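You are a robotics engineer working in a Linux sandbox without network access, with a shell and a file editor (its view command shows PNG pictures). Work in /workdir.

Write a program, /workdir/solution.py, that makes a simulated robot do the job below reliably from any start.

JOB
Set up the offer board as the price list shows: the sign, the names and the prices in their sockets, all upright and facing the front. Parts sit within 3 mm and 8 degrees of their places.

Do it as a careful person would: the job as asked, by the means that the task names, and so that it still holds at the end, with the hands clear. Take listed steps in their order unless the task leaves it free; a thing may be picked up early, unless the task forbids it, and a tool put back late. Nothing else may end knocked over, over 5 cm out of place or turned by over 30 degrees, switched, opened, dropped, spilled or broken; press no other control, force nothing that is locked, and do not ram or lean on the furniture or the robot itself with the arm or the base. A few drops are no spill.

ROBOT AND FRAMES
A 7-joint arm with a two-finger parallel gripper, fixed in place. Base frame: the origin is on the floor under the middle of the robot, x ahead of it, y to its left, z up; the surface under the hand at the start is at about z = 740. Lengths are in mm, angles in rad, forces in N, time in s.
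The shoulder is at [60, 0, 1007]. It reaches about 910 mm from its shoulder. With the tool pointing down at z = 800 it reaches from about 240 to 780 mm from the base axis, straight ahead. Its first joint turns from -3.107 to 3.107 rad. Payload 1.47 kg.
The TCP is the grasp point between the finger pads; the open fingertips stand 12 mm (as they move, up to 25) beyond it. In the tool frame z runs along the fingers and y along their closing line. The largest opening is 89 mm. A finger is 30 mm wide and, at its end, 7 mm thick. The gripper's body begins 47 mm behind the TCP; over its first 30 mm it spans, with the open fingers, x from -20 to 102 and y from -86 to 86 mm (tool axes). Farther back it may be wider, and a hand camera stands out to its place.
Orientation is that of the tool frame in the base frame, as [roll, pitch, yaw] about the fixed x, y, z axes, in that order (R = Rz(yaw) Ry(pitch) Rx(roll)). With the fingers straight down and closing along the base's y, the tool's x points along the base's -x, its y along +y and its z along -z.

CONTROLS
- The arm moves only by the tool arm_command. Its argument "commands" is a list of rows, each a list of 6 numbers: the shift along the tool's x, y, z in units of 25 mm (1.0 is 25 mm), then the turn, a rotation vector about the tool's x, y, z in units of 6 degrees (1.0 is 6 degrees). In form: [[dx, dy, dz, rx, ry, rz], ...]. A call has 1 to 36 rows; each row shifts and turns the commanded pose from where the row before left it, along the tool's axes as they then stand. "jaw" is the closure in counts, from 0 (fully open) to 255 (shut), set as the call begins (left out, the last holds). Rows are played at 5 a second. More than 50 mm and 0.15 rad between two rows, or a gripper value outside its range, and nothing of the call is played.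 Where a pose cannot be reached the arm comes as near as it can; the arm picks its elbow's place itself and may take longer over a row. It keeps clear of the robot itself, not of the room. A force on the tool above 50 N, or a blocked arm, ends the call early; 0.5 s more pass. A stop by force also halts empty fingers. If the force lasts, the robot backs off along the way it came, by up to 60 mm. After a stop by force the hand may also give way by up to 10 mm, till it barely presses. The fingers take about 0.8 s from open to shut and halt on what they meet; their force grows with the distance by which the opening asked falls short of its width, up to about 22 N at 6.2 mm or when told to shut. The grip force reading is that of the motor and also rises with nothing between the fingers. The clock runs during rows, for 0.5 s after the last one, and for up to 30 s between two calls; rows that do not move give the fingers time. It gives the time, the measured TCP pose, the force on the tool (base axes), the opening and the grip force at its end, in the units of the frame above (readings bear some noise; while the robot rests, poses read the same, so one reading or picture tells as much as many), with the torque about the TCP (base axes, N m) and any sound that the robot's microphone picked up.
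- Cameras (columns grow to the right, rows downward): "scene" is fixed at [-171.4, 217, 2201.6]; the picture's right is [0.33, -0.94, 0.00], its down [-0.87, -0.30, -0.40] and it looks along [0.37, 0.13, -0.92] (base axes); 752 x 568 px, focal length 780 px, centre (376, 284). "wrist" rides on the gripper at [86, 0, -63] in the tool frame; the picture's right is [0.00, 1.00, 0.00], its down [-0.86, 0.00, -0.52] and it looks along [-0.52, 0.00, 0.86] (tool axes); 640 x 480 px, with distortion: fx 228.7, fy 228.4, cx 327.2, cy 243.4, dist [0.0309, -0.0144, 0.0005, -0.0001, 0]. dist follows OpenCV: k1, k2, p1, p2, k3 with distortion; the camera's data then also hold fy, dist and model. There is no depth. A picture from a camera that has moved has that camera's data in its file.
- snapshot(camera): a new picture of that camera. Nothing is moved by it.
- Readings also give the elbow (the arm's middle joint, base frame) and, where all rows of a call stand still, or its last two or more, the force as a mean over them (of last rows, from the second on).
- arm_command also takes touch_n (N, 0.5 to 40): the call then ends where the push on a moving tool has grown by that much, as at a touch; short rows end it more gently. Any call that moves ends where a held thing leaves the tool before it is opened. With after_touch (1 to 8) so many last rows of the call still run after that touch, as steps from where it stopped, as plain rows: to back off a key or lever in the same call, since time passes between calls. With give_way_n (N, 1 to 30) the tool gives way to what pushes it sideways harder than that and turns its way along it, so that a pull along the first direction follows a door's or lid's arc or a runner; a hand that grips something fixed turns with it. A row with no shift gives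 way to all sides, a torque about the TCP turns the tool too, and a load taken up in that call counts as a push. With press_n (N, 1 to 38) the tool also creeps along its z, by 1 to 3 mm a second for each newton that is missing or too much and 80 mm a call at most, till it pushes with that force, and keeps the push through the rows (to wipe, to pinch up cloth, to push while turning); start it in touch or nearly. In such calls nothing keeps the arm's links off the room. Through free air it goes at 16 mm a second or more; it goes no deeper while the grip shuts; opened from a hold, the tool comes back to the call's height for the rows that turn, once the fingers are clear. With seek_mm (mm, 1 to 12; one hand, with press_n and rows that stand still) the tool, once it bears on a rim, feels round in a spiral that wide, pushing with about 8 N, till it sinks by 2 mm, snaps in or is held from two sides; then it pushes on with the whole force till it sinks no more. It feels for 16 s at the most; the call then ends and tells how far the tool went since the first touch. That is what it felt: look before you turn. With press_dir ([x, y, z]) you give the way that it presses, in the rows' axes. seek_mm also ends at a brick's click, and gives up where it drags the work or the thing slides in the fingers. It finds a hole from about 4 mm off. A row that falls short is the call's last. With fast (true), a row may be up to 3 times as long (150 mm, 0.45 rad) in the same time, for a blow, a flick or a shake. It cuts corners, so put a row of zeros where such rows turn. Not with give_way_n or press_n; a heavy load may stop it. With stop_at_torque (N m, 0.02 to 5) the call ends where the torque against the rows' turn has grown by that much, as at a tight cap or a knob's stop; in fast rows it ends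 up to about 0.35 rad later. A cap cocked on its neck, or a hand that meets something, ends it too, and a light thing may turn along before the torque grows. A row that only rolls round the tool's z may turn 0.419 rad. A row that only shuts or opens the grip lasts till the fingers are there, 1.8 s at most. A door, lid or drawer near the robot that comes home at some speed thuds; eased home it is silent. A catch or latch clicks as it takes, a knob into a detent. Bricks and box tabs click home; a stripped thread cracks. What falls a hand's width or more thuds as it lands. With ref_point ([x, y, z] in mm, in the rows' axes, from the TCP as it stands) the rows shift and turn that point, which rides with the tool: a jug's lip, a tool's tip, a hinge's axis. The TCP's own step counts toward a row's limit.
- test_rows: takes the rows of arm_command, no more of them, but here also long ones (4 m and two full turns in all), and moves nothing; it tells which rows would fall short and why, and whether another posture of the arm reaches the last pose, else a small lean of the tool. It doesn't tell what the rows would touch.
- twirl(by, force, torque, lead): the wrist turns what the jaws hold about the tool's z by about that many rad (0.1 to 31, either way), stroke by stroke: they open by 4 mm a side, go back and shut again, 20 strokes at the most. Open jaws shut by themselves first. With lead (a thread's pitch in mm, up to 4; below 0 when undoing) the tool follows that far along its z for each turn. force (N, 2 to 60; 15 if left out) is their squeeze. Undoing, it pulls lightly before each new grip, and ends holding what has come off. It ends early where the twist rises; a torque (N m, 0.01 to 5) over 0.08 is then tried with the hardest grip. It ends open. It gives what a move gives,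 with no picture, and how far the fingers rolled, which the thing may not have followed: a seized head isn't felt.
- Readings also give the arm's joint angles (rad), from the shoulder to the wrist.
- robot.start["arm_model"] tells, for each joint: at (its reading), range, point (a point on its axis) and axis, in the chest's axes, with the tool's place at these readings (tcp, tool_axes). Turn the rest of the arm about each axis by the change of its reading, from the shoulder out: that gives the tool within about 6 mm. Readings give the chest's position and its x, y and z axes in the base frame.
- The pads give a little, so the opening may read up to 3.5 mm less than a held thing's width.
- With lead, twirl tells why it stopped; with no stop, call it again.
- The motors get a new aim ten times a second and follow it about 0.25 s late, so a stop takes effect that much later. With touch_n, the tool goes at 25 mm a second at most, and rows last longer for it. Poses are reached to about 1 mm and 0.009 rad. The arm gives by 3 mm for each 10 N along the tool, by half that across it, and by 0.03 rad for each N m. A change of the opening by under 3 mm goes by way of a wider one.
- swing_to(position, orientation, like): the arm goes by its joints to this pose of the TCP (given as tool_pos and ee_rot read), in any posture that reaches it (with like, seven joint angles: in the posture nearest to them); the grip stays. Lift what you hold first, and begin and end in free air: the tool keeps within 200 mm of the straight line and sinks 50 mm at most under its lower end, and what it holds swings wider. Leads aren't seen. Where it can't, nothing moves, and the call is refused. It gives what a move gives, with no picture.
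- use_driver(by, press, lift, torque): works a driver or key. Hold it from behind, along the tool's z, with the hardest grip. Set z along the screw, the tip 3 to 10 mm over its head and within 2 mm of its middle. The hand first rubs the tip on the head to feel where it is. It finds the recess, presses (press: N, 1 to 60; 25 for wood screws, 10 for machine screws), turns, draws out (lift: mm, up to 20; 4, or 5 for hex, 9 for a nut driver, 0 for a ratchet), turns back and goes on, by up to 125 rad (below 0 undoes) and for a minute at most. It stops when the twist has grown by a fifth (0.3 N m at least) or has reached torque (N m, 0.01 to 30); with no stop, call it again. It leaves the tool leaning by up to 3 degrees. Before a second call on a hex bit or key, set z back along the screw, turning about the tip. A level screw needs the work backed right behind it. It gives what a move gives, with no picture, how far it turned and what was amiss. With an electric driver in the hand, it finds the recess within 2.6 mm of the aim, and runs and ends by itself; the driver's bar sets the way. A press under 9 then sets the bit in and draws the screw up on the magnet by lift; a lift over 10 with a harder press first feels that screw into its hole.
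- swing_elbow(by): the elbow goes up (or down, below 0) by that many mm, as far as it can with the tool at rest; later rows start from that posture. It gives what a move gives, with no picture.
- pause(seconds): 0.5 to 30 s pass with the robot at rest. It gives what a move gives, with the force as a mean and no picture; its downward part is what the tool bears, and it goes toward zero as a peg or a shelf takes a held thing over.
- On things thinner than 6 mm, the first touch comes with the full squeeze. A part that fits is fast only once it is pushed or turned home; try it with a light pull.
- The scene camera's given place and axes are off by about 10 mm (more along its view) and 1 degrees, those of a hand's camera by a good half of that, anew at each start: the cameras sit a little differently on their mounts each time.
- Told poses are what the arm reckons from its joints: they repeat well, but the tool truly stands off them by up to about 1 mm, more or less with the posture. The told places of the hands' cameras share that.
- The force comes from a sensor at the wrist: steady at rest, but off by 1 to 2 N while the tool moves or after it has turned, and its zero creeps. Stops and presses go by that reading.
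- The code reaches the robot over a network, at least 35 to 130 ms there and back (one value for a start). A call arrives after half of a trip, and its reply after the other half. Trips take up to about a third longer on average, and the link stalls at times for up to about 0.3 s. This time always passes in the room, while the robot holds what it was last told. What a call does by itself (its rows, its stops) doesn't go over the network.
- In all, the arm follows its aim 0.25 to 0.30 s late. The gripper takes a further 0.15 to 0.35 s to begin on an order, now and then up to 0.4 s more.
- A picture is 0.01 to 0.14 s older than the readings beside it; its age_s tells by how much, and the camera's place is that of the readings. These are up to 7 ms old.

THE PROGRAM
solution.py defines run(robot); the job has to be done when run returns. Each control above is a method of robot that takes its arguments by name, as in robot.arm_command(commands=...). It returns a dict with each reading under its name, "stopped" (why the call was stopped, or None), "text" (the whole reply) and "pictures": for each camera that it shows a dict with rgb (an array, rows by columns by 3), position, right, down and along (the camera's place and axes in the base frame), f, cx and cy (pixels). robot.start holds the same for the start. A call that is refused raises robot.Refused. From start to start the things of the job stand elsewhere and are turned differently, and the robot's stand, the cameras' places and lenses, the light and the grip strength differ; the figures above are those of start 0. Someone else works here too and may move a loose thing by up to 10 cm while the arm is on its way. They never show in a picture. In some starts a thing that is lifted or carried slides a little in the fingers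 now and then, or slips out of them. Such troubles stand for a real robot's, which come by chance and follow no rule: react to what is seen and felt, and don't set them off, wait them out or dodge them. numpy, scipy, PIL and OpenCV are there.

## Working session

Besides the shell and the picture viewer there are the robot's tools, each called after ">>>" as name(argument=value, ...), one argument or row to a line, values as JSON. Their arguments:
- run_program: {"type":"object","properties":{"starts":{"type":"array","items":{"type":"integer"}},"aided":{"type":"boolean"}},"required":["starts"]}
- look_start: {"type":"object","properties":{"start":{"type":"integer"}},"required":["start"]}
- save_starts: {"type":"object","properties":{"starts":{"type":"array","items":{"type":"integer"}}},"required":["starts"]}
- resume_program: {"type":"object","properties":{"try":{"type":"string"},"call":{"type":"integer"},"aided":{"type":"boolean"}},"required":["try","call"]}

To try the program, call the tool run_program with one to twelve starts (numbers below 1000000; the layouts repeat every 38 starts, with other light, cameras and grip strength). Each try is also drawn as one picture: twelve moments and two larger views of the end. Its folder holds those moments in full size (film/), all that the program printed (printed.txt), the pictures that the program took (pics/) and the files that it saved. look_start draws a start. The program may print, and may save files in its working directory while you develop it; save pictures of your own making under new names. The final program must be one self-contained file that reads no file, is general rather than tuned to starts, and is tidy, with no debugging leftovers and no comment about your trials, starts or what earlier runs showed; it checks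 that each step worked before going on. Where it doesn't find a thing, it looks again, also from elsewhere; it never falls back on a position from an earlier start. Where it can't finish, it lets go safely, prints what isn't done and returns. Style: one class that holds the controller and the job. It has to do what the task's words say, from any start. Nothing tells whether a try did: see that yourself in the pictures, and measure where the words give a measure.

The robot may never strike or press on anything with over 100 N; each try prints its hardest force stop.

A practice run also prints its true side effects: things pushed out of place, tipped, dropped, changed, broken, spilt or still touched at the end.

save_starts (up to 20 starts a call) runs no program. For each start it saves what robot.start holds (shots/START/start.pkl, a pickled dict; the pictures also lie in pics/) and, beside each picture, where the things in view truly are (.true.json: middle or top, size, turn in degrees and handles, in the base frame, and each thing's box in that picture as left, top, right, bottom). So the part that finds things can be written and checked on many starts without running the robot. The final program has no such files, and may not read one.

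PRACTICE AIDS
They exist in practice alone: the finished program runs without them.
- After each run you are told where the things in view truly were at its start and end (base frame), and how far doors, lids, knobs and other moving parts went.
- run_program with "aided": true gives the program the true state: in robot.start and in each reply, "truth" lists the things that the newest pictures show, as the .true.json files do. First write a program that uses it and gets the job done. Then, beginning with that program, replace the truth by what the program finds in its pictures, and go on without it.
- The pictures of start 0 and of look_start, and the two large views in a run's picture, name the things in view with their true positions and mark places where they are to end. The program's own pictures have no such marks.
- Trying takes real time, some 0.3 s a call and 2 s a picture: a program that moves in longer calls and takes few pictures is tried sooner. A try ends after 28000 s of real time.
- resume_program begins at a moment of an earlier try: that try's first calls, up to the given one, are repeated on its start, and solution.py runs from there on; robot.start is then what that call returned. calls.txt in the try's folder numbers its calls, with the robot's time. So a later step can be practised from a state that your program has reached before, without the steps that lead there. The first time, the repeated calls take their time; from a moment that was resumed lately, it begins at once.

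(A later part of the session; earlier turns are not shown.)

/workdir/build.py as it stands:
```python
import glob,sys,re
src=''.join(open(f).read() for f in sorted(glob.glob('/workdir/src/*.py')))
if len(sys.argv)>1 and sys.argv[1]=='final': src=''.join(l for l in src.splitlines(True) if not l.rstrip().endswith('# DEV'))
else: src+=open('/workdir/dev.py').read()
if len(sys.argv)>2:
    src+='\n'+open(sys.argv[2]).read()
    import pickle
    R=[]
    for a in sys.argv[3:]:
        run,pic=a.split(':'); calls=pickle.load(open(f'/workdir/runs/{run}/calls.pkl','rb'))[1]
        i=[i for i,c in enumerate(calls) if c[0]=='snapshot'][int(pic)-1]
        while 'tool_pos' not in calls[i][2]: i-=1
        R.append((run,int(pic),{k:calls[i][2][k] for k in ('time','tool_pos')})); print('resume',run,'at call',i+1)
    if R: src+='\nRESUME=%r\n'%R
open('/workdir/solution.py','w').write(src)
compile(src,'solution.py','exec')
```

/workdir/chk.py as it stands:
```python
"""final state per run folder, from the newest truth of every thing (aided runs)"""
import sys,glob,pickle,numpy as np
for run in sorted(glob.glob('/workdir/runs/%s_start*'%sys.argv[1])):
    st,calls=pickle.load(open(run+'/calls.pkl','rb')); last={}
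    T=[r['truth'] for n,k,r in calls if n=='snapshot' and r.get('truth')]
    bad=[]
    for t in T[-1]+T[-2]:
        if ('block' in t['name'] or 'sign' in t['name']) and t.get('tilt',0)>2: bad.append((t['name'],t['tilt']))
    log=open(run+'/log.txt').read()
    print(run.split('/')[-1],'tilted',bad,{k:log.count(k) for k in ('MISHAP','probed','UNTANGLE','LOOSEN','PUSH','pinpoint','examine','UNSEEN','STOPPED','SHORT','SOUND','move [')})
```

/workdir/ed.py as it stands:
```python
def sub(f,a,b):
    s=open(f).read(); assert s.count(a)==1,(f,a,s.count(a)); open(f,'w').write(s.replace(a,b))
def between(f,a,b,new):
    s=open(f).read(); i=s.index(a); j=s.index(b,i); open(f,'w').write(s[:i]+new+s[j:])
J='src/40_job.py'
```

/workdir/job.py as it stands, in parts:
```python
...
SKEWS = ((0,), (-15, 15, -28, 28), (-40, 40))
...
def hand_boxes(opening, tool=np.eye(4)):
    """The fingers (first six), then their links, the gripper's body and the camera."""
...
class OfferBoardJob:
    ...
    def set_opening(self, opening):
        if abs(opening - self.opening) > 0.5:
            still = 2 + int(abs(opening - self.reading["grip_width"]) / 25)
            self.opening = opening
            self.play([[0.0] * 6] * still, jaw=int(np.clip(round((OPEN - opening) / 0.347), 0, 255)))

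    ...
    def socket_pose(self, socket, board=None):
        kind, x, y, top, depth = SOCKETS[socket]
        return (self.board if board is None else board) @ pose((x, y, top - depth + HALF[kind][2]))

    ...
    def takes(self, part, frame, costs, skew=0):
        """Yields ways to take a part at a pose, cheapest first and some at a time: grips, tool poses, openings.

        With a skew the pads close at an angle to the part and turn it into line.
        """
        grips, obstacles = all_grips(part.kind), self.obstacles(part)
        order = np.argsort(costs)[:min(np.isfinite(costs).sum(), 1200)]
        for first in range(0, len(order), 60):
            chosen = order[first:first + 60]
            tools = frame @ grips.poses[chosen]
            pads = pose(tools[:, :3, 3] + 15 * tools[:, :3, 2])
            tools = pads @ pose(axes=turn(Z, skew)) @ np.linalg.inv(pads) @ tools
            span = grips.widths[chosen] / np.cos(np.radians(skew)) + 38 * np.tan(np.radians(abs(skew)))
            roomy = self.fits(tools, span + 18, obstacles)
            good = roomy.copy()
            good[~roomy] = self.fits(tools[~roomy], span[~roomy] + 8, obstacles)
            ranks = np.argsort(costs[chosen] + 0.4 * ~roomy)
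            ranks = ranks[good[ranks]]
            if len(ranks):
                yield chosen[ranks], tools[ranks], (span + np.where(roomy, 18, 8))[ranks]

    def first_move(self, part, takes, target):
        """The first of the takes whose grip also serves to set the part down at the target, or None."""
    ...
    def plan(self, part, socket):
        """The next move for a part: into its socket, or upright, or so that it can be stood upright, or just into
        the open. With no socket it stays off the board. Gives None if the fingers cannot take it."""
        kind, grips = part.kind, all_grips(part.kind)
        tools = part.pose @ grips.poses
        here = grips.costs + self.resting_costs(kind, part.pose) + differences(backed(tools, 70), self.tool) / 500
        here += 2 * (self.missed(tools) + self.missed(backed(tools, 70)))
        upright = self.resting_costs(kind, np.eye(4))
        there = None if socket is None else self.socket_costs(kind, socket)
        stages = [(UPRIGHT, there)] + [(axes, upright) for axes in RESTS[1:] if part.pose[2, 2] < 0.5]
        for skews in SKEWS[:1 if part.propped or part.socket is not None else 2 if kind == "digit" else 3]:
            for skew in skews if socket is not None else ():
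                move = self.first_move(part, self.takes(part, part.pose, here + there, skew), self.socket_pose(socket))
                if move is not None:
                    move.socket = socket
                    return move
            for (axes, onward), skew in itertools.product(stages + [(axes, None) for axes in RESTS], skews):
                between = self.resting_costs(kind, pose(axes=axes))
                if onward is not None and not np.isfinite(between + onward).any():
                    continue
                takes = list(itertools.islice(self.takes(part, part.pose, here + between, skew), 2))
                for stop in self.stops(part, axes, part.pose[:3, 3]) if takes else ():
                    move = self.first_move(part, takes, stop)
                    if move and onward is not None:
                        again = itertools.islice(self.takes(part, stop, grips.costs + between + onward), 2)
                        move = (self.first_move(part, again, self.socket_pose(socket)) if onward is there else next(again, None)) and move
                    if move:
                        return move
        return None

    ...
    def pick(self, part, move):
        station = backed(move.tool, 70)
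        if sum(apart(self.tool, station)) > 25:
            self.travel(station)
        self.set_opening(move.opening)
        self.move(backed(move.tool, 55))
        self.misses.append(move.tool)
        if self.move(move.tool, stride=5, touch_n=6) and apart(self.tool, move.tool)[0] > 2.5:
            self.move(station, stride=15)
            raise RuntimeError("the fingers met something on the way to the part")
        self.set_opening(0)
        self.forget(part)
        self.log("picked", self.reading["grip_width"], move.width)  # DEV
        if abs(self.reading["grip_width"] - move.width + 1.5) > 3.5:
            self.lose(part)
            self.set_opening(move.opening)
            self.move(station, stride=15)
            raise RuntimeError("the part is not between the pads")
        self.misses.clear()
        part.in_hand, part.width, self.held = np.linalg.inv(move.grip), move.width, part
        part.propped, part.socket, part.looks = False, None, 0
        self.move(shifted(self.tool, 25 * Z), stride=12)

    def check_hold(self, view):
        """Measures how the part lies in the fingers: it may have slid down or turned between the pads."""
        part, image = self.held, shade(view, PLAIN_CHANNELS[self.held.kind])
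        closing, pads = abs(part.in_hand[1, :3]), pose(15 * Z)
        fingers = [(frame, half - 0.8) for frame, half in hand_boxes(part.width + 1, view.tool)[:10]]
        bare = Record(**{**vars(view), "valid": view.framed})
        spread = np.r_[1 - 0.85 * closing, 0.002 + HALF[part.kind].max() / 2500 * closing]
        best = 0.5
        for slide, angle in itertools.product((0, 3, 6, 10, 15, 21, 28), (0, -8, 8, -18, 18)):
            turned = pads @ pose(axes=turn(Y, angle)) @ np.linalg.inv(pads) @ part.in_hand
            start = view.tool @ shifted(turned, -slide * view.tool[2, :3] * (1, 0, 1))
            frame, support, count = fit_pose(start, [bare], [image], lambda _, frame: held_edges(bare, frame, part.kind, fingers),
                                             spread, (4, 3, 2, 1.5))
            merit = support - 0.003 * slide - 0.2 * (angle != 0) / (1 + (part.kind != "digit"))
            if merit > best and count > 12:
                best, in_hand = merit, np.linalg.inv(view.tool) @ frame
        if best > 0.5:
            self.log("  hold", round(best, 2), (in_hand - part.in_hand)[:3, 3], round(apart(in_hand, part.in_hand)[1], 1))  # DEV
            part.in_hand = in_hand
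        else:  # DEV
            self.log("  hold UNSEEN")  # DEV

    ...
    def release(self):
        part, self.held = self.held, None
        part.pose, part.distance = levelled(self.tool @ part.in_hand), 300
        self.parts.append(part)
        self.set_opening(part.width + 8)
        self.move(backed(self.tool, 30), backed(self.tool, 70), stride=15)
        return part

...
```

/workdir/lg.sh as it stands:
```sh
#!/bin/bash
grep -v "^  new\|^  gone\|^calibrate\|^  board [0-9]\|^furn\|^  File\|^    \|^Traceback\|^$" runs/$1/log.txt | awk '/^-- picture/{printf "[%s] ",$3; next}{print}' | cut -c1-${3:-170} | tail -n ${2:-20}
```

```bash
cd /workdir && cat > e_.py <<'E'
from ed import *
sub(J,'''        for skews in SKEWS[:1 if part.propped or part.socket is not None else 2 if kind == "digit" else 3]:
            for skew in skews if socket is not None else ():
                move = self.first_move(part, self.takes(part, part.pose, here + there, skew), self.socket_pose(socket))
                if move is not None:
                    move.socket = socket
                    return move
''','''        if socket is not None:
            move = self.first_move(part, self.takes(part, part.pose, here + there), self.socket_pose(socket))
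            if move is not None:
                move.socket = socket
                return move
        for skews in SKEWS[:1 if part.propped or part.socket is not None else 2 if kind == "digit" else 3]:
''')
sub(J,'''        With a skew the pads close at an angle to the part and turn it into line.
''','''        With a skew the pads close at an angle to the part: they turn it into line, or hold it by two edges.
''')
sub(J,'''        if abs(self.reading["grip_width"] - move.width + 1.5) > 3.5:
''','''        excess = self.reading["grip_width"] - move.width
        if not -5 < excess < (11 if move.socket is None else 2):
''')
sub(J,'''        part.in_hand, part.width, self.held = np.linalg.inv(move.grip), move.width, part
''','''        part.in_hand = np.linalg.inv(move.grip) if excess < 2 else np.linalg.inv(self.tool) @ part.pose
        part.width, self.held = move.width, part
''')
sub(J,'''        self.set_opening(part.width + 8)
''','''        self.set_opening(max(part.width, self.reading["grip_width"]) + 8)
''')
sub(J,'''hand_boxes(part.width + 1, view.tool)''','''hand_boxes(max(part.width, view.opening) + 1, view.tool)''')
E
python e_.py && python build.py && ./lg.sh 017_start15 400 | grep -B3 -A6 "pinpoint\|UNTANGLE" | head -50; ./lg.sh 017_start20 400 | grep -B3 -A3 "probed" | head -70
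```

```text
[53]   shows 5 1.0 32
examine sign [533 231 772|yaw -91 up -0.00 0.00 1.00] 1
[54] serve 12 SPECIAL OFFER [533 231 772|yaw -91 up -0.00 -0.00 1.00]
UNTANGLE [-1.4 -0.2  2.   2.2  0.5  0.6  2.4]
[55] move [533 231 787|yaw -91 up 0.00 -0.00 -1.00] open 32 to 12  grip [ 0.  0. 15.]
picked 13.9 14.0
[56]   hold 0.94 [-0.   0.5  0.3] 0.2
[57]   line up [ 1.1 -0.  73.2  0.5  0.1  0.5]
  lowered -0.2 [-0.4  0.1]
[58]   shows SPECIAL OFFER 0.87 48
[59] [60] [61]   pinpoint sign [535 -187 874|yaw -179 up -0.00 -0.01 1.00] 0.97 0.55
serve 12 SPECIAL OFFER [535 -187 874|yaw -179 up -0.00 -0.01 1.00]
[62] [63]   shows SUGAR 1.0 40
  shows 3 0.99 37
  shows 6 0.96 37
  shows 0 0.92 34
  shows OYSTER SAUCE 1.0 19
  line up [  0.2  -0.7 150.3   0.4  -0.3  -0.2]
  lowered 6.0 [-0.3 -0.3]
[20]   hold 0.83 [-0.8  0.   1.1] 0.5
  probed 0.0 0.0 -1.3
[21]   shows 6 1.0 32
serve 3 0 [262 -70 758|yaw 127 up -0.00 0.00 1.00]
[22] move [266 -77 782|yaw -54 up -0.50 0.00 -0.87] open 36 to 3  grip [-7.5  0.  24. ]
--
  line up [ 74.2   0.6 125.8   0.2  -0.9  -0.4]
  lowered 6.9 [-5.   0.1]
[24]   hold 0.56 [-0.5  0.1  0.4] 0.1
  probed 0.0 0.0 0.3
[25]   shows 0 0.99 24
serve 4 OYSTER SAUCE [315 18 758|yaw 82 up -0.00 0.00 1.00]
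[26] move [317 27 782|yaw 82 up -0.50 -0.00 -0.87] open 36 to 4  grip [ 7.5  0.  24. ]
--
  line up [60.4  0.4 99.4 -0.1 -0.6  0.1]
  lowered 6.1 [-1.8 -0.2]
[28]   hold 0.94 [-0.4  0.2 -0.2] 0.5
  probed 0.0 0.0 7.2
  probed -1.7 0.0 7.1
  probed 0.0 1.7 7.3
  probed 0.0 -1.7 7.0
  probed 1.7 1.7 5.8
  probed -1.7 -1.7 6.8
  probed 1.7 -1.7 0.4
[29]   shows OYSTER SAUCE 0.99 40
serve 5 5 [429 -173 762|yaw -53 up 0.00 -0.00 1.00]
[30] move [429 -174 784|yaw -54 up -0.00 0.00 -1.00] open 36 to 5  grip [ 0.  0. 22.]
--
  line up [  0.8  -1.2 109.2   0.2  -1.4   0.1]
  lowered 5.6 [-0.2 -0.2]
[32]   hold 0.93 [ 0.2 -0.5 -0.5] 0.2
  probed 0.0 0.0 0.2
[33]   shows 5 1.0 32
serve 6 8 [257 -205 758|yaw -37 up -0.00 -0.00 1.00]
[34] move [259 -207 780|yaw -38 up -0.17 0.00 -0.98] open 36 to 6  grip [ 2.6  0.  21.8]
--
  line up [ 19.8   0.  110.7   0.3  -0.3   0.3]
  lowered 7.8 [-2.3  0.1]
[36]   hold 0.86 [-1.5  0.2  0.5] 0.6
  probed 0.0 0.0 0.3
[37]   shows 8 1.0 32
serve 7 0 [417 -470 758|yaw -45 up -0.00 -0.00 1.00]
[38] move [417 -470 780|yaw -46 up -0.00 -0.00 -1.00] open 36 to 7  grip [ 0.  0. 22.]
--
  line up [14.8 -0.4 79.9  0.4 -0.5 -0.2]
  lowered 6.8 [-0.9 -0.8]
[47]   hold 0.92 [-0.7  0.4  0.7] 0.1
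  probed 0.0 0.0 0.1
[48]   shows 7 1.0 32
serve 10 9 [377 -350 762|yaw 162 up 0.00 0.00 1.00]
[49] move [376 -350 784|yaw 163 up 0.00 -0.00 -1.00] open 36 to 10  grip [ 0.  0. 22.]
--
  line up [-0.   0.8 81.   0.1 -0.4 -0.2]
  lowered 5.6 [-0.2 -0. ]
[51]   hold 0.82 [ 0.4 -0.2 -0.5] 1.0
  probed 0.0 0.0 1.1
[52]   shows 9 1.0 32
serve 11 5 [281 -256 758|yaw 141 up 0.00 -0.00 1.00]
[53] move [281 -256 780|yaw -39 up -0.00 0.00 -1.00] open 36 to 11  grip [-0.  0. 22.]
```

>>> run_program(
  starts=[26,27,29,30,31,32,34,35,36,19],
  aided=true,
)

```text
start 26: the program ran to its end; ended at 613 s after 338 calls; force stops 0; side effects: none; picture: runs/018_start26/film.png
truly, at the start (base frame, mm): offer board middle [450.0, 445.0, 798.0], turned -45.0 degrees; offer sign middle [299.0, 702.0, 772.0], turned -56.0 degrees; soy sauce name block middle [213.0, 422.0, 758.0], turned 33.0 degrees; number seven block middle [407.0, 245.0, 758.0], turned -36.0 degrees; number nine block middle [686.0, 15.0, 758.0], turned 108.0 degrees; number five block middle [702.0, 319.0, 758.0], turned -127.0 degrees; oyster sauce name block middle [274.0, 334.0, 758.0], turned -87.0 degrees; number five block middle [630.0, 230.0, 762.0], turned -159.0 degrees; number eight block middle [687.0, 503.0, 758.0], turned 154.0 degrees; number zero block middle [385.0, 209.0, 758.0], turned 49.0 degrees; sugar name block middle [250.0, 686.0, 762.0], turned -73.0 degrees; number three block middle [618.0, 75.0, 762.0], turned 111.0 degrees; number six block middle [511.0, 83.0, 758.0], turned 109.0 degrees; number zero block middle [766.0, 3.0, 758.0], turned -39.0 degrees; number two block middle [552.0, 163.0, 762.0], turned -65.0 degrees; number one block middle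 [640.0, 166.0, 762.0], turned -45.0 degrees
truly, at the end (base frame, mm): offer board middle [450.0, 445.0, 798.0], turned -45.0 degrees; offer sign middle [512.0, 506.0, 874.0], turned -45.0 degrees; soy sauce name block middle [423.0, 522.0, 831.0], turned -45.0 degrees; number seven block middle [483.0, 461.0, 831.0], turned -45.0 degrees; number nine block middle [520.0, 424.0, 831.0], turned -46.0 degrees; number five block middle [548.0, 395.0, 831.0], turned -45.0 degrees; oyster sauce name block middle [382.0, 481.0, 799.0], turned -45.0 degrees; number five block middle [442.0, 420.0, 799.0], turned -45.0 degrees; number eight block middle [478.0, 384.0, 799.0], turned -45.0 degrees; number zero block middle [466.0, 314.0, 767.0], turned -46.0 degrees; sugar name block middle [340.0, 441.0, 767.0], turned -45.0 degrees; number six block middle [437.0, 343.0, 767.0], turned -45.0 degrees; number zero block middle [506.0, 355.0, 799.0], turned -45.0 degrees; number two block middle [552.0, 163.0, 762.0], turned -65.0 degrees; number tray middle [619.0, 187.0, 746.0], turned -45.0 degrees; number one block middle [640.0, 166.0, 762.0], turned -45.0 degrees
The offer board is set up.
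cpu 46 s, robot 612 s, 67 pictures

start 27: the program ran to its end; ended at 684 s after 366 calls; force stops 0; side effects: none; picture: runs/018_start27/film.png
truly, at the start (base frame, mm): offer board middle [472.0, 481.0, 798.0], turned 51.0 degrees; offer sign middle [264.0, 716.0, 772.0], turned -45.0 degrees; soy sauce name block middle [243.0, 393.0, 758.0], turned -156.0 degrees; number seven block middle [528.0, 249.0, 762.0], turned 22.0 degrees; number nine block middle [606.0, 11.0, 758.0], turned -11.0 degrees; number five block middle [255.0, 335.0, 758.0], turned -133.0 degrees; oyster sauce name block middle [147.0, 427.0, 758.0], turned -19.0 degrees; number five block middle [314.0, 333.0, 758.0], turned -114.0 degrees; number eight block middle [577.0, 304.0, 762.0], turned 1.0 degrees; number zero block middle [670.0, 35.0, 758.0], turned 69.0 degrees; sugar name block middle [376.0, 692.0, 758.0], turned -72.0 degrees; number three block middle [721.0, 432.0, 758.0], turned 56.0 degrees; number six block middle [390.0, 221.0, 758.0], turned 135.0 degrees; number zero block middle [492.0, 273.0, 762.0], turned 54.0 degrees; vinegar name block middle [129.0, 624.0, 762.0], turned -51.0 degrees; name tray middle [187.0, 640.0, 746.0], turned -45.0 degrees
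truly, at the end (base frame, mm): offer board middle [472.0, 481.0, 798.0], turned 51.0 degrees; offer sign middle [405.0, 536.0, 874.0], turned 51.0 degrees; soy sauce name block middle [398.0, 445.0, 831.0], turned 51.0 degrees; number seven block middle [451.0, 513.0, 831.0], turned 51.0 degrees; number nine block middle [485.0, 554.0, 831.0], turned 52.0 degrees; number five block middle [510.0, 585.0, 831.0], turned 51.0 degrees; oyster sauce name block middle [443.0, 409.0, 799.0], turned 51.0 degrees; number five block middle [497.0, 476.0, 799.0], turned 51.0 degrees; number eight block middle [530.0, 517.0, 799.0], turned 51.0 degrees; number zero block middle [556.0, 548.0, 799.0], turned 51.0 degrees; sugar name block middle [489.0, 373.0, 767.0], turned 51.0 degrees; number three block middle [543.0, 440.0, 767.0], turned 51.0 degrees; number six block middle [575.0, 481.0, 767.0], turned 51.0 degrees; number zero block middle [601.0, 512.0, 767.0], turned 51.0 degrees; number two block middle [523.0, 193.0, 762.0], turned -65.0 degrees; number tray middle [590.0, 217.0, 746.0], turned -45.0 degrees
The offer board is set up.
cpu 55 s, robot 684 s, 67 pictures

start 29: the program ran to its end; ended at 526 s after 299 calls; force stops 0; side effects: none; picture: runs/018_start29/film.png
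truly, at the start (base frame, mm): offer board middle [525.0, 90.0, 798.0], turned -90.0 degrees; offer sign middle [563.0, 358.0, 772.0], turned -83.0 degrees; soy sauce name block middle [465.0, 318.0, 762.0], turned 4.0 degrees; number seven block middle [514.0, -432.0, 758.0], turned -103.0 degrees; number nine block middle [300.0, -268.0, 758.0], turned -150.0 degrees; number five block middle [522.0, -96.0, 762.0], turned -23.0 degrees; oyster sauce name block middle [298.0, 317.0, 758.0], turned 104.0 degrees; number five block middle [342.0, -220.0, 758.0], turned 91.0 degrees; number eight block middle [699.0, 30.0, 758.0], turned 175.0 degrees; number zero block middle [340.0, -17.0, 758.0], turned -33.0 degrees; sugar name block middle [512.0, 535.0, 758.0], turned -31.0 degrees; number three block middle [626.0, -157.0, 758.0], turned -129.0 degrees; number six block middle [357.0, -273.0, 758.0], turned -1.0 degrees; number zero block middle [462.0, -291.0, 762.0], turned -92.0 degrees; vinegar name block middle [432.0, 400.0, 762.0], turned -96.0 degrees; name tray middle [485.0, 370.0, 746.0], turned -90.0 degrees
truly, at the end (base frame, mm): offer board middle [525.0, 90.0, 798.0], turned -90.0 degrees; offer sign middle [612.0, 90.0, 874.0], turned -90.0 degrees; soy sauce name block middle [560.0, 165.0, 831.0], turned -90.0 degrees; number seven block middle [560.0, 77.0, 831.0], turned -90.0 degrees; number nine block middle [559.0, 26.0, 831.0], turned -90.0 degrees; number five block middle [502.0, 79.0, 799.0], turned -90.0 degrees; oyster sauce name block middle [501.0, 165.0, 799.0], turned -90.0 degrees; number five block middle [560.0, -14.0, 831.0], turned -90.0 degrees; number eight block middle [501.0, 27.0, 799.0], turned -90.0 degrees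; number zero block middle [443.0, -13.0, 767.0], turned -90.0 degrees; sugar name block middle [444.0, 165.0, 767.0], turned -90.0 degrees; number six block middle [443.0, 26.0, 767.0], turned -90.0 degrees; number zero block middle [502.0, -13.0, 799.0], turned -90.0 degrees; number two block middle [415.0, -168.0, 762.0], turned -109.0 degrees; number tray middle [480.0, -197.0, 746.0], turned -89.0 degrees; number one block middle [481.0, -227.0, 762.0], turned -89.0 degrees
The offer board is set up.
cpu 30 s, robot 526 s, 59 pictures

start 30: the program ran to its end; ended at 586 s after 354 calls; force stops 0; side effects: none; picture: runs/018_start30/film.png
truly, at the start (base frame, mm): offer board middle [283.0, 426.0, 798.0], turned -49.0 degrees; offer sign middle [133.0, 702.0, 772.0], turned -43.0 degrees; soy sauce name block middle [370.0, 561.0, 758.0], turned -33.0 degrees; number seven block middle [294.0, 159.0, 758.0], turned 105.0 degrees; number nine block middle [589.0, -31.0, 758.0], turned -80.0 degrees; number five block middle [561.0, 160.0, 762.0], turned 116.0 degrees; oyster sauce name block middle [68.0, 651.0, 762.0], turned -154.0 degrees; number five block middle [521.0, 124.0, 762.0], turned 87.0 degrees; number eight block middle [576.0, 227.0, 762.0], turned 81.0 degrees; number zero block middle [527.0, 380.0, 758.0], turned -104.0 degrees; sugar name block middle [132.0, 359.0, 758.0], turned -24.0 degrees; number three block middle [412.0, 37.0, 758.0], turned -171.0 degrees; number six block middle [447.0, 6.0, 758.0], turned -66.0 degrees; number zero block middle [671.0, 60.0, 758.0], turned -51.0 degrees; vinegar name block middle [0.0, 605.0, 762.0], turned -49.0 degrees; name tray middle [59.0, 623.0, 746.0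], turned -43.0 degrees
truly, at the end (base frame, mm): offer board middle [283.0, 426.0, 798.0], turned -49.0 degrees; offer sign middle [348.0, 484.0, 874.0], turned -49.0 degrees; soy sauce name block middle [260.0, 506.0, 831.0], turned -48.0 degrees; number seven block middle [317.0, 441.0, 831.0], turned -49.0 degrees; number nine block middle [352.0, 402.0, 831.0], turned -49.0 degrees; number five block middle [378.0, 372.0, 831.0], turned -48.0 degrees; oyster sauce name block middle [217.0, 467.0, 799.0], turned -49.0 degrees; number five block middle [273.0, 403.0, 799.0], turned -49.0 degrees; number eight block middle [308.0, 364.0, 799.0], turned -49.0 degrees; number zero block middle [291.0, 295.0, 767.0], turned -49.0 degrees; sugar name block middle [173.0, 429.0, 767.0], turned -49.0 degrees; number three block middle [230.0, 365.0, 767.0], turned -48.0 degrees; number six block middle [263.0, 325.0, 767.0], turned -49.0 degrees; number zero block middle [333.0, 333.0, 799.0], turned -49.0 degrees; vinegar name block middle [0.0, 605.0, 762.0], turned -49.0 degrees; name tray middle [59.0, 623.0, 746.0], turned -43.0 degrees
The offer board is set up.
cpu 35 s, robot 586 s, 66 pictures

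start 31: the program ran to its end; ended at 707 s after 401 calls; force stops 0; side effects: none; picture: runs/018_start31/film.png
truly, at the start (base frame, mm): offer board middle [527.0, 105.0, 798.0], turned -4.0 degrees; offer sign middle [537.0, 388.0, 772.0], turned -89.0 degrees; soy sauce name block middle [319.0, 337.0, 762.0], turned -81.0 degrees; number seven block middle [343.0, 43.0, 758.0], turned 100.0 degrees; number nine block middle [557.0, -171.0, 758.0], turned -118.0 degrees; number five block middle [256.0, -249.0, 758.0], turned 177.0 degrees; oyster sauce name block middle [609.0, 276.0, 758.0], turned 114.0 degrees; number five block middle [309.0, -390.0, 758.0], turned -137.0 degrees; number eight block middle [260.0, -172.0, 758.0], turned 115.0 degrees; number zero block middle [256.0, -118.0, 758.0], turned 1.0 degrees; sugar name block middle [290.0, 176.0, 758.0], turned -60.0 degrees; number three block middle [690.0, -180.0, 758.0], turned 48.0 degrees; number six block middle [346.0, -457.0, 758.0], turned -172.0 degrees; number zero block middle [354.0, -2.0, 758.0], turned 180.0 degrees; number one block middle [414.0, -214.0, 762.0], turned -102.0 degrees; number two block middle [363.0, -142.0, 762.0], turned -122.0 degrees
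truly, at the end (base frame, mm): offer board middle [527.0, 105.0, 798.0], turned -4.0 degrees; offer sign middle [534.0, 192.0, 874.0], turned -4.0 degrees; soy sauce name block middle [456.0, 145.0, 831.0], turned -4.0 degrees; number seven block middle [542.0, 139.0, 831.0], turned -4.0 degrees; number nine block middle [594.0, 136.0, 831.0], turned -3.0 degrees; number five block middle [538.0, 81.0, 799.0], turned -4.0 degrees; oyster sauce name block middle [452.0, 87.0, 799.0], turned -4.0 degrees; number five block middle [633.0, 132.0, 831.0], turned -4.0 degrees; number eight block middle [590.0, 78.0, 799.0], turned -4.0 degrees; number zero block middle [630.0, 75.0, 799.0], turned -4.0 degrees; sugar name block middle [448.0, 29.0, 767.0], turned -4.0 degrees; number three block middle [534.0, 24.0, 767.0], turned -4.0 degrees; number six block middle [585.0, 20.0, 767.0], turned -4.0 degrees; number zero block middle [626.0, 18.0, 767.0], turned -3.0 degrees; number two block middle [363.0, -142.0, 762.0], turned -122.0 degrees; number tray middle [420.0, -185.0, 746.0], turned -102.0 degrees
'SUGAR': the part cannot be set in as it is held
'0': the part cannot be set in as it is held
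The offer board is set up.
cpu 49 s, robot 707 s, 73 pictures

start 32: the program ran to its end; ended at 642 s after 342 calls; force stops 0; side effects: none; picture: runs/018_start32/film.png
truly, at the start (base frame, mm): offer board middle [613.0, 150.0, 798.0], turned 169.0 degrees; offer sign middle [542.0, 407.0, 772.0], turned -90.0 degrees; soy sauce name block middle [348.0, 364.0, 762.0], turned 176.0 degrees; number seven block middle [351.0, 218.0, 758.0], turned -30.0 degrees; number nine block middle [638.0, -118.0, 758.0], turned 31.0 degrees; number five block middle [492.0, -416.0, 758.0], turned -12.0 degrees; oyster sauce name block middle [300.0, 186.0, 758.0], turned -95.0 degrees; number five block middle [705.0, -6.0, 758.0], turned 58.0 degrees; number eight block middle [321.0, 66.0, 758.0], turned 89.0 degrees; number zero block middle [468.0, -48.0, 762.0], turned 37.0 degrees; sugar name block middle [620.0, 366.0, 758.0], turned 77.0 degrees; number three block middle [419.0, 58.0, 758.0], turned -71.0 degrees; number six block middle [338.0, 12.0, 758.0], turned -23.0 degrees; number zero block middle [497.0, -172.0, 762.0], turned -106.0 degrees; vinegar name block middle [381.0, 437.0, 762.0], turned -96.0 degrees; name tray middle [434.0, 407.0, 746.0], turned -90.0 degrees
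truly, at the end (base frame, mm): offer board middle [613.0, 150.0, 798.0], turned 169.0 degrees; offer sign middle [595.0, 65.0, 874.0], turned 169.0 degrees; soy sauce name block middle [678.0, 101.0, 831.0], turned 168.0 degrees; number seven block middle [594.0, 118.0, 831.0], turned 169.0 degrees; number nine block middle [544.0, 129.0, 831.0], turned 168.0 degrees; number five block middle [505.0, 137.0, 831.0], turned 169.0 degrees; oyster sauce name block middle [690.0, 158.0, 799.0], turned 168.0 degrees; number five block middle [606.0, 175.0, 799.0], turned 169.0 degrees; number eight block middle [555.0, 185.0, 799.0], turned 168.0 degrees; number zero block middle [527.0, 250.0, 767.0], turned 168.0 degrees; sugar name block middle [702.0, 215.0, 767.0], turned 169.0 degrees; number three block middle [617.0, 232.0, 767.0], turned 169.0 degrees; number six block middle [566.0, 242.0, 767.0], turned 169.0 degrees; number zero block middle [515.0, 194.0, 799.0], turned 169.0 degrees; number tray middle [420.0, -155.0, 746.0], turned -90.0 degrees; number two block middle [355.0, -125.0, 762.0], turned -110.0 degrees
The offer board is set up.
cpu 38 s, robot 642 s, 68 pictures

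start 34: the program ran to its end; ended at 528 s after 300 calls; force stops 0; side effects: none; picture: runs/018_start34/film.png
truly, at the start (base frame, mm): offer board middle [373.0, 383.0, 798.0], turned -45.0 degrees; offer sign middle [228.0, 612.0, 772.0], turned -47.0 degrees; soy sauce name block middle [169.0, 517.0, 762.0], turned -44.0 degrees; number seven block middle [353.0, 117.0, 758.0], turned 110.0 degrees; number nine block middle [554.0, 165.0, 762.0], turned -161.0 degrees; number five block middle [703.0, 41.0, 758.0], turned -65.0 degrees; oyster sauce name block middle [173.0, 348.0, 758.0], turned -124.0 degrees; number five block middle [658.0, -16.0, 758.0], turned -95.0 degrees; number eight block middle [566.0, -95.0, 758.0], turned -24.0 degrees; number zero block middle [705.0, -62.0, 758.0], turned -174.0 degrees; sugar name block middle [197.0, 562.0, 762.0], turned -33.0 degrees; number three block middle [354.0, 180.0, 758.0], turned -11.0 degrees; number six block middle [444.0, -24.0, 758.0], turned 93.0 degrees; number zero block middle [324.0, 219.0, 758.0], turned 62.0 degrees; vinegar name block middle [89.0, 525.0, 762.0], turned -53.0 degrees; name tray middle [148.0, 539.0, 746.0], turned -47.0 degrees
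truly, at the end (base frame, mm): offer board middle [373.0, 383.0, 798.0], turned -45.0 degrees; offer sign middle [434.0, 443.0, 874.0], turned -45.0 degrees; soy sauce name block middle [345.0, 459.0, 831.0], turned -45.0 degrees; number seven block middle [406.0, 398.0, 831.0], turned -45.0 degrees; number nine block middle [443.0, 361.0, 831.0], turned -45.0 degrees; number five block middle [365.0, 357.0, 799.0], turned -45.0 degrees; oyster sauce name block middle [304.0, 419.0, 799.0], turned -45.0 degrees; number five block middle [471.0, 333.0, 831.0], turned -45.0 degrees; number eight block middle [401.0, 321.0, 799.0], turned -45.0 degrees; number zero block middle [430.0, 292.0, 799.0], turned -45.0 degrees; sugar name block middle [263.0, 377.0, 767.0], turned -45.0 degrees; number three block middle [323.0, 317.0, 767.0], turned -45.0 degrees; number six block middle [361.0, 280.0, 767.0], turned -45.0 degrees; number zero block middle [389.0, 252.0, 767.0], turned -45.0 degrees; name tray middle [148.0, 539.0, 746.0], turned -47.0 degrees; vinegar name block middle [89.0, 525.0, 762.0], turned -53.0 degrees
The offer board is set up.
cpu 31 s, robot 528 s, 59 pictures

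start 35: the program ran to its end; ended at 532 s after 293 calls; force stops 0; side effects: none; picture: runs/018_start35/film.png
truly, at the start (base frame, mm): offer board middle [422.0, 335.0, 798.0], turned -41.0 degrees; offer sign middle [249.0, 580.0, 772.0], turned -51.0 degrees; soy sauce name block middle [247.0, 256.0, 758.0], turned -25.0 degrees; number seven block middle [380.0, 172.0, 758.0], turned -85.0 degrees; number nine block middle [552.0, 144.0, 762.0], turned -115.0 degrees; number five block middle [476.0, -9.0, 758.0], turned -79.0 degrees; oyster sauce name block middle [294.0, 191.0, 758.0], turned -140.0 degrees; number five block middle [691.0, -169.0, 758.0], turned -119.0 degrees; number eight block middle [619.0, -118.0, 758.0], turned -64.0 degrees; number zero block middle [752.0, 307.0, 758.0], turned 19.0 degrees; sugar name block middle [191.0, 552.0, 762.0], turned 126.0 degrees; number three block middle [623.0, 515.0, 758.0], turned 29.0 degrees; number six block middle [392.0, 53.0, 758.0], turned -17.0 degrees; number zero block middle [547.0, 10.0, 762.0], turned 120.0 degrees; number two block middle [516.0, 57.0, 762.0], turned -65.0 degrees; number one block middle [605.0, 60.0, 762.0], turned -45.0 degrees
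truly, at the end (base frame, mm): offer board middle [422.0, 335.0, 798.0], turned -41.0 degrees; offer sign middle [479.0, 400.0, 874.0], turned -41.0 degrees; soy sauce name block middle [389.0, 410.0, 831.0], turned -41.0 degrees; number seven block middle [454.0, 354.0, 831.0], turned -41.0 degrees; number nine block middle [493.0, 319.0, 831.0], turned -40.0 degrees; number five block middle [416.0, 309.0, 799.0], turned -41.0 degrees; oyster sauce name block middle [351.0, 365.0, 799.0], turned -41.0 degrees; number five block middle [524.0, 294.0, 831.0], turned -41.0 degrees; number eight block middle [455.0, 275.0, 799.0], turned -41.0 degrees; sugar name block middle [313.0, 321.0, 767.0], turned -41.0 degrees; number three block middle [377.0, 265.0, 767.0], turned -41.0 degrees; number six block middle [417.0, 231.0, 767.0], turned -41.0 degrees; number zero block middle [486.0, 249.0, 799.0], turned -40.0 degrees; name tray middle [165.0, 512.0, 746.0], turned -51.0 degrees; number two block middle [516.0, 57.0, 762.0], turned -65.0 degrees; vinegar name block middle [105.0, 502.0, 762.0], turned -57.0 degrees
The offer board is set up.
cpu 30 s, robot 532 s, 57 pictures

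start 36: the program ran to its end; ended at 588 s after 330 calls; force stops 0; side effects: none; picture: runs/018_start36/film.png
truly, at the start (base frame, mm): offer board middle [270.0, 490.0, 798.0], turned -46.0 degrees; offer sign middle [103.0, 720.0, 772.0], turned -45.0 degrees; soy sauce name block middle [138.0, 785.0, 758.0], turned -49.0 degrees; number seven block middle [276.0, 183.0, 758.0], turned -50.0 degrees; number nine block middle [210.0, 232.0, 758.0], turned 153.0 degrees; number five block middle [485.0, 377.0, 758.0], turned -153.0 degrees; oyster sauce name block middle [40.0, 413.0, 758.0], turned -78.0 degrees; number five block middle [575.0, 254.0, 758.0], turned -49.0 degrees; number eight block middle [339.0, 101.0, 758.0], turned 81.0 degrees; number zero block middle [481.0, -5.0, 758.0], turned 132.0 degrees; sugar name block middle [23.0, 669.0, 762.0], turned 137.0 degrees; number three block middle [231.0, 278.0, 758.0], turned 67.0 degrees; number six block middle [524.0, 464.0, 758.0], turned -57.0 degrees; number zero block middle [580.0, 432.0, 758.0], turned 141.0 degrees; vinegar name block middle [-32.0, 627.0, 762.0], turned -51.0 degrees; name tray middle [27.0, 644.0, 746.0], turned -45.0 degrees
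truly, at the end (base frame, mm): offer board middle [270.0, 490.0, 798.0], turned -46.0 degrees; offer sign middle [332.0, 551.0, 874.0], turned -46.0 degrees; soy sauce name block middle [244.0, 568.0, 831.0], turned -46.0 degrees; number seven block middle [303.0, 507.0, 831.0], turned -46.0 degrees; number nine block middle [339.0, 468.0, 831.0], turned -46.0 degrees; number five block middle [261.0, 465.0, 799.0], turned -46.0 degrees; oyster sauce name block middle [202.0, 527.0, 799.0], turned -46.0 degrees; number five block middle [367.0, 440.0, 831.0], turned -46.0 degrees; number eight block middle [297.0, 429.0, 799.0], turned -46.0 degrees; number zero block middle [325.0, 400.0, 799.0], turned -46.0 degrees; sugar name block middle [160.0, 487.0, 767.0], turned -46.0 degrees; number three block middle [220.0, 425.0, 767.0], turned -46.0 degrees; number six block middle [255.0, 388.0, 767.0], turned -46.0 degrees; number zero block middle [284.0, 360.0, 767.0], turned -46.0 degrees; name tray middle [27.0, 644.0, 746.0], turned -45.0 degrees; vinegar name block middle [-32.0, 627.0, 762.0], turned -51.0 degrees
The offer board is set up.
cpu 32 s, robot 588 s, 63 pictures

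start 19: the program ran to its end; ended at 1804 s after 1112 calls; force stops 0; side effects: none; picture: runs/018_start19/film.png
truly, at the start (base frame, mm): offer board middle [471.0, 515.0, 798.0], turned -141.0 degrees; offer sign middle [264.0, 716.0, 772.0], turned -45.0 degrees; soy sauce name block middle [86.0, 495.0, 758.0], turned 150.0 degrees; number seven block middle [680.0, 15.0, 758.0], turned 159.0 degrees; number nine block middle [414.0, 327.0, 758.0], turned 148.0 degrees; number five block middle [426.0, 149.0, 758.0], turned -25.0 degrees; oyster sauce name block middle [100.0, 740.0, 749.0], turned 45.0 degrees; number five block middle [629.0, 296.0, 762.0], turned 89.0 degrees; number eight block middle [391.0, 269.0, 758.0], turned -176.0 degrees; number zero block middle [354.0, 299.0, 758.0], turned -100.0 degrees; sugar name block middle [293.0, 790.0, 758.0], turned -32.0 degrees; number three block middle [742.0, 25.0, 758.0], turned 0.0 degrees; number six block middle [542.0, 46.0, 758.0], turned 9.0 degrees; number zero block middle [658.0, 149.0, 762.0], turned 108.0 degrees; number two block middle [516.0, 198.0, 762.0], turned -65.0 degrees; number one block middle [605.0, 202.0, 762.0], turned -45.0 degrees
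truly, at the end (base frame, mm): offer board middle [471.0, 515.0, 798.0], turned -141.0 degrees; offer sign middle [526.0, 448.0, 874.0], turned -141.0 degrees; soy sauce name block middle [550.0, 534.0, 831.0], turned -141.0 degrees; number seven block middle [484.0, 481.0, 831.0], turned -141.0 degrees; number nine block middle [444.0, 446.0, 831.0], turned -141.0 degrees; number five block middle [413.0, 422.0, 831.0], turned -141.0 degrees; oyster sauce name block middle [225.0, 413.0, 784.0], turned -116.0 degrees; number five block middle [447.0, 525.0, 799.0], turned -141.0 degrees; number eight block middle [406.0, 492.0, 799.0], turned -141.0 degrees; number zero block middle [339.0, 512.0, 767.0], turned -141.0 degrees; sugar name block middle [477.0, 624.0, 767.0], turned -141.0 degrees; number three block middle [410.0, 570.0, 767.0], turned -140.0 degrees; number six block middle [370.0, 537.0, 767.0], turned -141.0 degrees; number zero block middle [376.0, 466.0, 799.0], turned -141.0 degrees; price list middle [380.0, 929.0, 873.0], turned -52.0 degrees; name tray middle [194.0, 643.0, 746.0], turned -46.0 degrees
'OYSTER SAUCE': the part is not between the pads
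'OYSTER SAUCE': the part slipped out of the fingers
Not done: OYSTER SAUCE
cpu 186 s, robot 1804 s, 279 pictures
```

```bash
cd /workdir && python chk.py 018 | cut -c1-220; ./lg.sh 018_start19 2000 | grep -v "  shows\|line up\|board searched" | sed -n '/serve 4/,$p' | head -130
```

```text
018_start19 tilted [('oyster sauce name block', 90), ('oyster sauce name block', 90)] {'MISHAP': 2, 'probed': 6, 'UNTANGLE': 0, 'LOOSEN': 0, 'PUSH': 0, 'pinpoint': 2, 'examine': 122, 'UNSEEN': 0, 'STOPPED': 1, 'SHORT': 0
018_start26 tilted [] {'MISHAP': 0, 'probed': 5, 'UNTANGLE': 0, 'LOOSEN': 0, 'PUSH': 0, 'pinpoint': 0, 'examine': 6, 'UNSEEN': 0, 'STOPPED': 0, 'SHORT': 0, 'SOUND': 0, 'move [': 14}
018_start27 tilted [] {'MISHAP': 0, 'probed': 3, 'UNTANGLE': 0, 'LOOSEN': 0, 'PUSH': 0, 'pinpoint': 0, 'examine': 6, 'UNSEEN': 0, 'STOPPED': 0, 'SHORT': 0, 'SOUND': 0, 'move [': 17}
018_start29 tilted [] {'MISHAP': 0, 'probed': 1, 'UNTANGLE': 0, 'LOOSEN': 0, 'PUSH': 0, 'pinpoint': 0, 'examine': 6, 'UNSEEN': 0, 'STOPPED': 0, 'SHORT': 0, 'SOUND': 0, 'move [': 13}
018_start30 tilted [] {'MISHAP': 0, 'probed': 20, 'UNTANGLE': 0, 'LOOSEN': 0, 'PUSH': 0, 'pinpoint': 0, 'examine': 5, 'UNSEEN': 0, 'STOPPED': 0, 'SHORT': 0, 'SOUND': 0, 'move [': 13}
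018_start31 tilted [] {'MISHAP': 2, 'probed': 4, 'UNTANGLE': 0, 'LOOSEN': 0, 'PUSH': 0, 'pinpoint': 0, 'examine': 7, 'UNSEEN': 0, 'STOPPED': 0, 'SHORT': 0, 'SOUND': 0, 'move [': 17}
018_start32 tilted [] {'MISHAP': 0, 'probed': 6, 'UNTANGLE': 0, 'LOOSEN': 0, 'PUSH': 0, 'pinpoint': 2, 'examine': 5, 'UNSEEN': 0, 'STOPPED': 0, 'SHORT': 0, 'SOUND': 0, 'move [': 13}
018_start34 tilted [] {'MISHAP': 0, 'probed': 0, 'UNTANGLE': 0, 'LOOSEN': 0, 'PUSH': 0, 'pinpoint': 0, 'examine': 5, 'UNSEEN': 0, 'STOPPED': 0, 'SHORT': 0, 'SOUND': 0, 'move [': 13}
018_start35 tilted [] {'MISHAP': 0, 'probed': 0, 'UNTANGLE': 0, 'LOOSEN': 0, 'PUSH': 0, 'pinpoint': 0, 'examine': 4, 'UNSEEN': 0, 'STOPPED': 0, 'SHORT': 0, 'SOUND': 0, 'move [': 13}
018_start36 tilted [] {'MISHAP': 0, 'probed': 2, 'UNTANGLE': 0, 'LOOSEN': 0, 'PUSH': 0, 'pinpoint': 0, 'examine': 4, 'UNSEEN': 0, 'STOPPED': 0, 'SHORT': 0, 'SOUND': 0, 'move [': 14}
serve 4 OYSTER SAUCE [100 741 750|yaw 45 up 0.00 -1.00 0.00]
[33] move [92 734 773|yaw -135 up -0.64 0.00 -0.77] open 44 to None [224 414 785|yaw 68 up -1.00 0.00 0.00] grip [ -9.2 -23.4   0. ]
picked 0.0 36.0
MISHAP the part is not between the pads [75 717 838|yaw -135 up -0.64 -0.00 -0.77] 
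[34] examine name [40 674 750|yaw 45 up -0.00 -1.00 -0.00] 1
[35] serve 4 OYSTER SAUCE [40 674 750|yaw 45 up -0.00 -1.00 -0.00]
[36] move [10 649 775|yaw 16 up 0.50 -0.00 -0.87] open 79 to None [224 414 785|yaw 68 up -1.00 0.00 0.00] grip [-40.1 -24.8   0. ]
picked 40.7 36.0
STOPPED arm_command stopped in row 3: the held thing left the tool; the commanded pose is now the measured one
MISHAP the part slipped out of the fingers [11 648 795|yaw 17 up 0.50 0.00 -0.87] 
[37] [38] [39] [40]   pinpoint name [134 629 762|yaw -52 up -0.00 0.01 1.00] 0.99 -0.03
examine name [43 679 750|yaw 35 up -0.00 -1.00 0.00] 1
[41] serve 4 OYSTER SAUCE [43 679 750|yaw 35 up 0.00 -1.00 -0.00]
[42] move [7 654 770|yaw 35 up -0.00 0.00 -1.00] open 44 to None [224 414 750|yaw 68 up 0.00 -1.00 0.00] grip [-44.  -20.3   0. ]
picked 36.1 36.0
[43]   hold 0.9 [ 0.6 -0.  -0.3] 0.4
  lowered 0.4 [ 0.2 -0.6]
serve 4 OYSTER SAUCE [224 414 750|yaw 68 up 0.00 -1.00 0.00]
[44] move [228 422 773|yaw 68 up -0.64 0.00 -0.77] open 54 to None [224 414 785|yaw 68 up 1.00 0.00 0.00] grip [  9.2 -23.4   0. ]
picked 36.1 36.0
[45]   hold 0.85 [0.9 0.3 1.4] 0.4
  lowered 0.6 [-0.2  0. ]
serve 4 OYSTER SAUCE [225 413 785|yaw 68 up 1.00 0.00 0.00]
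[46] [47] examine name [224 413 785|yaw 68 up -1.00 -0.00 0.00] 1
[48] examine name [225 414 785|yaw 68 up 1.00 0.00 0.00] 2
[49] examine name [225 413 785|yaw 70 up 1.00 0.00 -0.00] 3
[50] serve 4 OYSTER SAUCE [224 412 785|yaw 68 up 1.00 0.00 -0.00]
[51] [52] examine name [224 413 785|yaw 68 up -1.00 -0.00 0.00] 1
[53] examine name [225 414 785|yaw 68 up 1.00 0.00 0.00] 2
[54] examine name [225 413 785|yaw 69 up 1.00 0.00 -0.00] 3
[55] serve 4 OYSTER SAUCE [224 413 785|yaw 68 up 1.00 0.00 -0.00]
[56] [57] examine name [224 413 785|yaw 68 up -1.00 -0.00 0.00] 1
[58] examine name [225 413 785|yaw 68 up 1.00 0.00 0.00] 2
[59] examine name [225 413 785|yaw 70 up 1.00 0.00 0.00] 3
[60] serve 4 OYSTER SAUCE [224 413 785|yaw 68 up 1.00 0.00 -0.00]
[61] [62] examine name [224 413 785|yaw 69 up -1.00 -0.00 0.00] 1
[63] examine name [225 414 785|yaw 68 up 1.00 0.00 0.00] 2
[64] examine name [225 413 785|yaw 70 up 1.00 0.00 -0.00] 3
[65] serve 4 OYSTER SAUCE [224 413 785|yaw 68 up 1.00 0.00 -0.00]
[66] [67] examine name [224 413 785|yaw 68 up -1.00 -0.00 0.00] 1
[68] examine name [225 414 785|yaw 68 up 1.00 0.00 0.00] 2
[69] examine name [225 413 785|yaw 70 up 1.00 0.00 -0.00] 3
[70] serve 4 OYSTER SAUCE [224 413 785|yaw 68 up 1.00 0.00 -0.00]
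[71] move [225 413 799|yaw -21 up -0.00 0.00 -1.00] open 54 to None [224 414 785|yaw 68 up 1.00 0.00 0.00] grip [14.3 -0.   0. ]
picked 36.1 36.0
[72]   hold 0.82 [-0.2 -0.1 -0.7] 0.5
  lowered 0.2 [ 0.4 -0.8]
serve 4 OYSTER SAUCE [225 414 785|yaw 68 up 1.00 0.00 0.00]
[73] move [225 414 799|yaw -22 up -0.00 -0.00 -1.00] open 54 to None [224 414 785|yaw 68 up 1.00 0.00 0.00] grip [14.3 -0.   0. ]
picked 36.1 36.0
[74]   hold 0.87 [-0.9 -0.1  0.4] 0.2
  lowered -0.3 [ 0.1 -0.7]
serve 4 OYSTER SAUCE [225 414 784|yaw 68 up 1.00 0.00 0.00]
[75] [76] examine name [224 414 785|yaw 68 up -1.00 -0.00 0.00] 1
[77] examine name [225 414 785|yaw 68 up 1.00 -0.00 0.00] 2
[78] examine name [225 413 785|yaw 69 up 1.00 0.00 -0.00] 3
[79] serve 4 OYSTER SAUCE [224 413 785|yaw 68 up 1.00 0.00 -0.00]
[80] [81] examine name [224 414 785|yaw 68 up -1.00 -0.00 0.00] 1
[82] examine name [225 414 785|yaw 68 up 1.00 0.00 0.00] 2
[83] examine name [225 413 785|yaw 69 up 1.00 0.00 0.00] 3
[84] serve 4 OYSTER SAUCE [224 413 785|yaw 68 up 1.00 0.00 -0.00]
[85] [86] examine name [224 413 785|yaw 68 up -1.00 -0.00 0.00] 1
[87] examine name [224 414 785|yaw 68 up 1.00 0.00 0.00] 2
[88] examine name [224 413 785|yaw 69 up 1.00 0.00 -0.00] 3
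[89] serve 4 OYSTER SAUCE [224 413 785|yaw 68 up 1.00 0.00 -0.00]
[90] serve 5 5 [629 296 763|yaw 88 up -0.00 -0.00 1.00]
[91] move [629 296 785|yaw -91 up 0.00 0.00 -1.00] open 36 to 5  grip [-0.  0. 22.]
picked 17.9 18.0
[92]   hold 0.89 [ 0.2 -0.6  3.1] 0.4
  lowered 0.5 [ 0.7 -0.2]
serve 6 8 [391 269 759|yaw -176 up -0.00 0.00 1.00]
[94] move [391 269 781|yaw 3 up -0.00 0.00 -1.00] open 36 to 6  grip [-0.  0. 22.]
picked 17.9 18.0
[95]   hold 0.97 [-0.7 -0.4  1. ] 0.8
  lowered -0.1 [ 0.8 -0.1]
examine digit [658 150 763|yaw 108 up -0.00 -0.00 1.00] 1
[97] serve 7 0 [658 150 763|yaw 108 up 0.00 0.00 1.00]
[98] move [658 149 785|yaw -72 up 0.00 -0.00 -1.00] open 36 to 7  grip [-0.  0. 22.]
picked 17.9 18.0
[99]   hold 0.96 [ 0.1 -0.7 -0.6] 0.3
  lowered -0.4 [0.5 0.5]
serve 8 SOY SAUCE [87 495 759|yaw 150 up 0.00 0.00 1.00]
[101] move [84 496 785|yaw -30 up 0.17 -0.00 -0.98] open 36 to 8  grip [ 2.6  0.  25.8]
picked 17.9 18.0
[102]   hold 0.9 [ 0.  -0.6 -1.2] 0.3
  lowered 0.3 [0.4 0.1]
serve 9 7 [680 16 759|yaw 159 up -0.00 0.00 1.00]
[104] move [679 16 781|yaw -22 up 0.00 0.00 -1.00] open 36 to 9  grip [-0.  0. 22.]
picked 17.9 18.0
[105]   hold 0.9 [ 0.3 -0.6 -0.5] 0.4
  lowered -0.2 [1.1 0.1]
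serve 10 9 [413 328 759|yaw 148 up 0.00 0.00 1.00]
[107] move [413 327 785|yaw -122 up 0.00 0.00 -1.00] open 44 to 10  grip [ 0.   0.  25.9]
picked 25.8 26.0
[108]   hold 0.9 [-1.   0.1  0. ] 0.2
  lowered 4.3 [-0.1 -0.3]
[109]   hold 0.74 [ 1.1 -0.2 -1.2] 0.1
  probed 0.0 0.0 6.7
  probed 1.7 0.0 8.0
  probed -1.7 0.0 7.2
  probed 0.0 -1.7 8.1
  probed 1.7 1.7 1.1
[111] [112] [113]   pinpoint digit [443 447 831|yaw 39 up -0.01 0.01 1.00] 0.94 0.61
serve 10 9 [443 447 831|yaw -141 up 0.01 -0.01 1.00]
serve 11 5 [425 150 759|yaw -25 up 0.00 -0.00 1.00]
[114] move [425 149 781|yaw -26 up 0.00 0.00 -1.00] open 36 to 11  grip [ 0.  0. 22.]
picked 17.9 18.0
[115]   hold 0.97 [0.9 0.4 1. ] 1.1
  lowered 1.9 [-0.4  0. ]
serve 12 SPECIAL OFFER [263 717 773|yaw -45 up 0.00 0.00 1.00]
[117] move [274 715 800|yaw 134 up 0.34 0.00 -0.94] open 32 to 12  grip [ 5.1  0.  27.1]
picked 14.1 14.0
[118]   hold 0.88 [-8.4 -0.5 20.9] 1.5
  lowered 0.2 [ 0.4 -0.3]
examine name [225 414 785|yaw -113 up -1.00 0.00 0.00] 1
[124] examine name [224 413 785|yaw 68 up 1.00 -0.00 -0.00] 2
[125] serve 4 OYSTER SAUCE [225 413 785|yaw 69 up 1.00 0.00 -0.00]
[126] [127] examine name [224 414 785|yaw 68 up -1.00 -0.00 0.00] 1
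[128] examine name [225 414 785|yaw 67 up 1.00 0.00 0.00] 2
[129] examine name [225 413 785|yaw 69 up 1.00 0.00 -0.00] 3
[130] serve 4 OYSTER SAUCE [224 413 785|yaw 68 up 1.00 0.00 -0.00]
[131] [132] examine name [224 413 785|yaw 68 up -1.00 -0.00 0.00] 1
[133] examine name [225 414 785|yaw 67 up 1.00 0.00 0.00] 2
[134] examine name [224 413 785|yaw 69 up 1.00 0.00 -0.00] 3
[135] serve 4 OYSTER SAUCE [224 413 785|yaw 68 up 1.00 0.00 -0.00]
[136] [137] examine name [224 414 785|yaw 68 up -1.00 -0.00 0.00] 1
[138] examine name [225 414 785|yaw 67 up 1.00 -0.00 0.00] 2
[139] examine name [225 413 785|yaw 69 up 1.00 0.00 0.00] 3
[140] serve 4 OYSTER SAUCE [224 413 785|yaw 68 up 1.00 0.00 -0.00]
[141] [142] examine name [224 414 785|yaw 68 up -1.00 -0.00 0.00] 1
```

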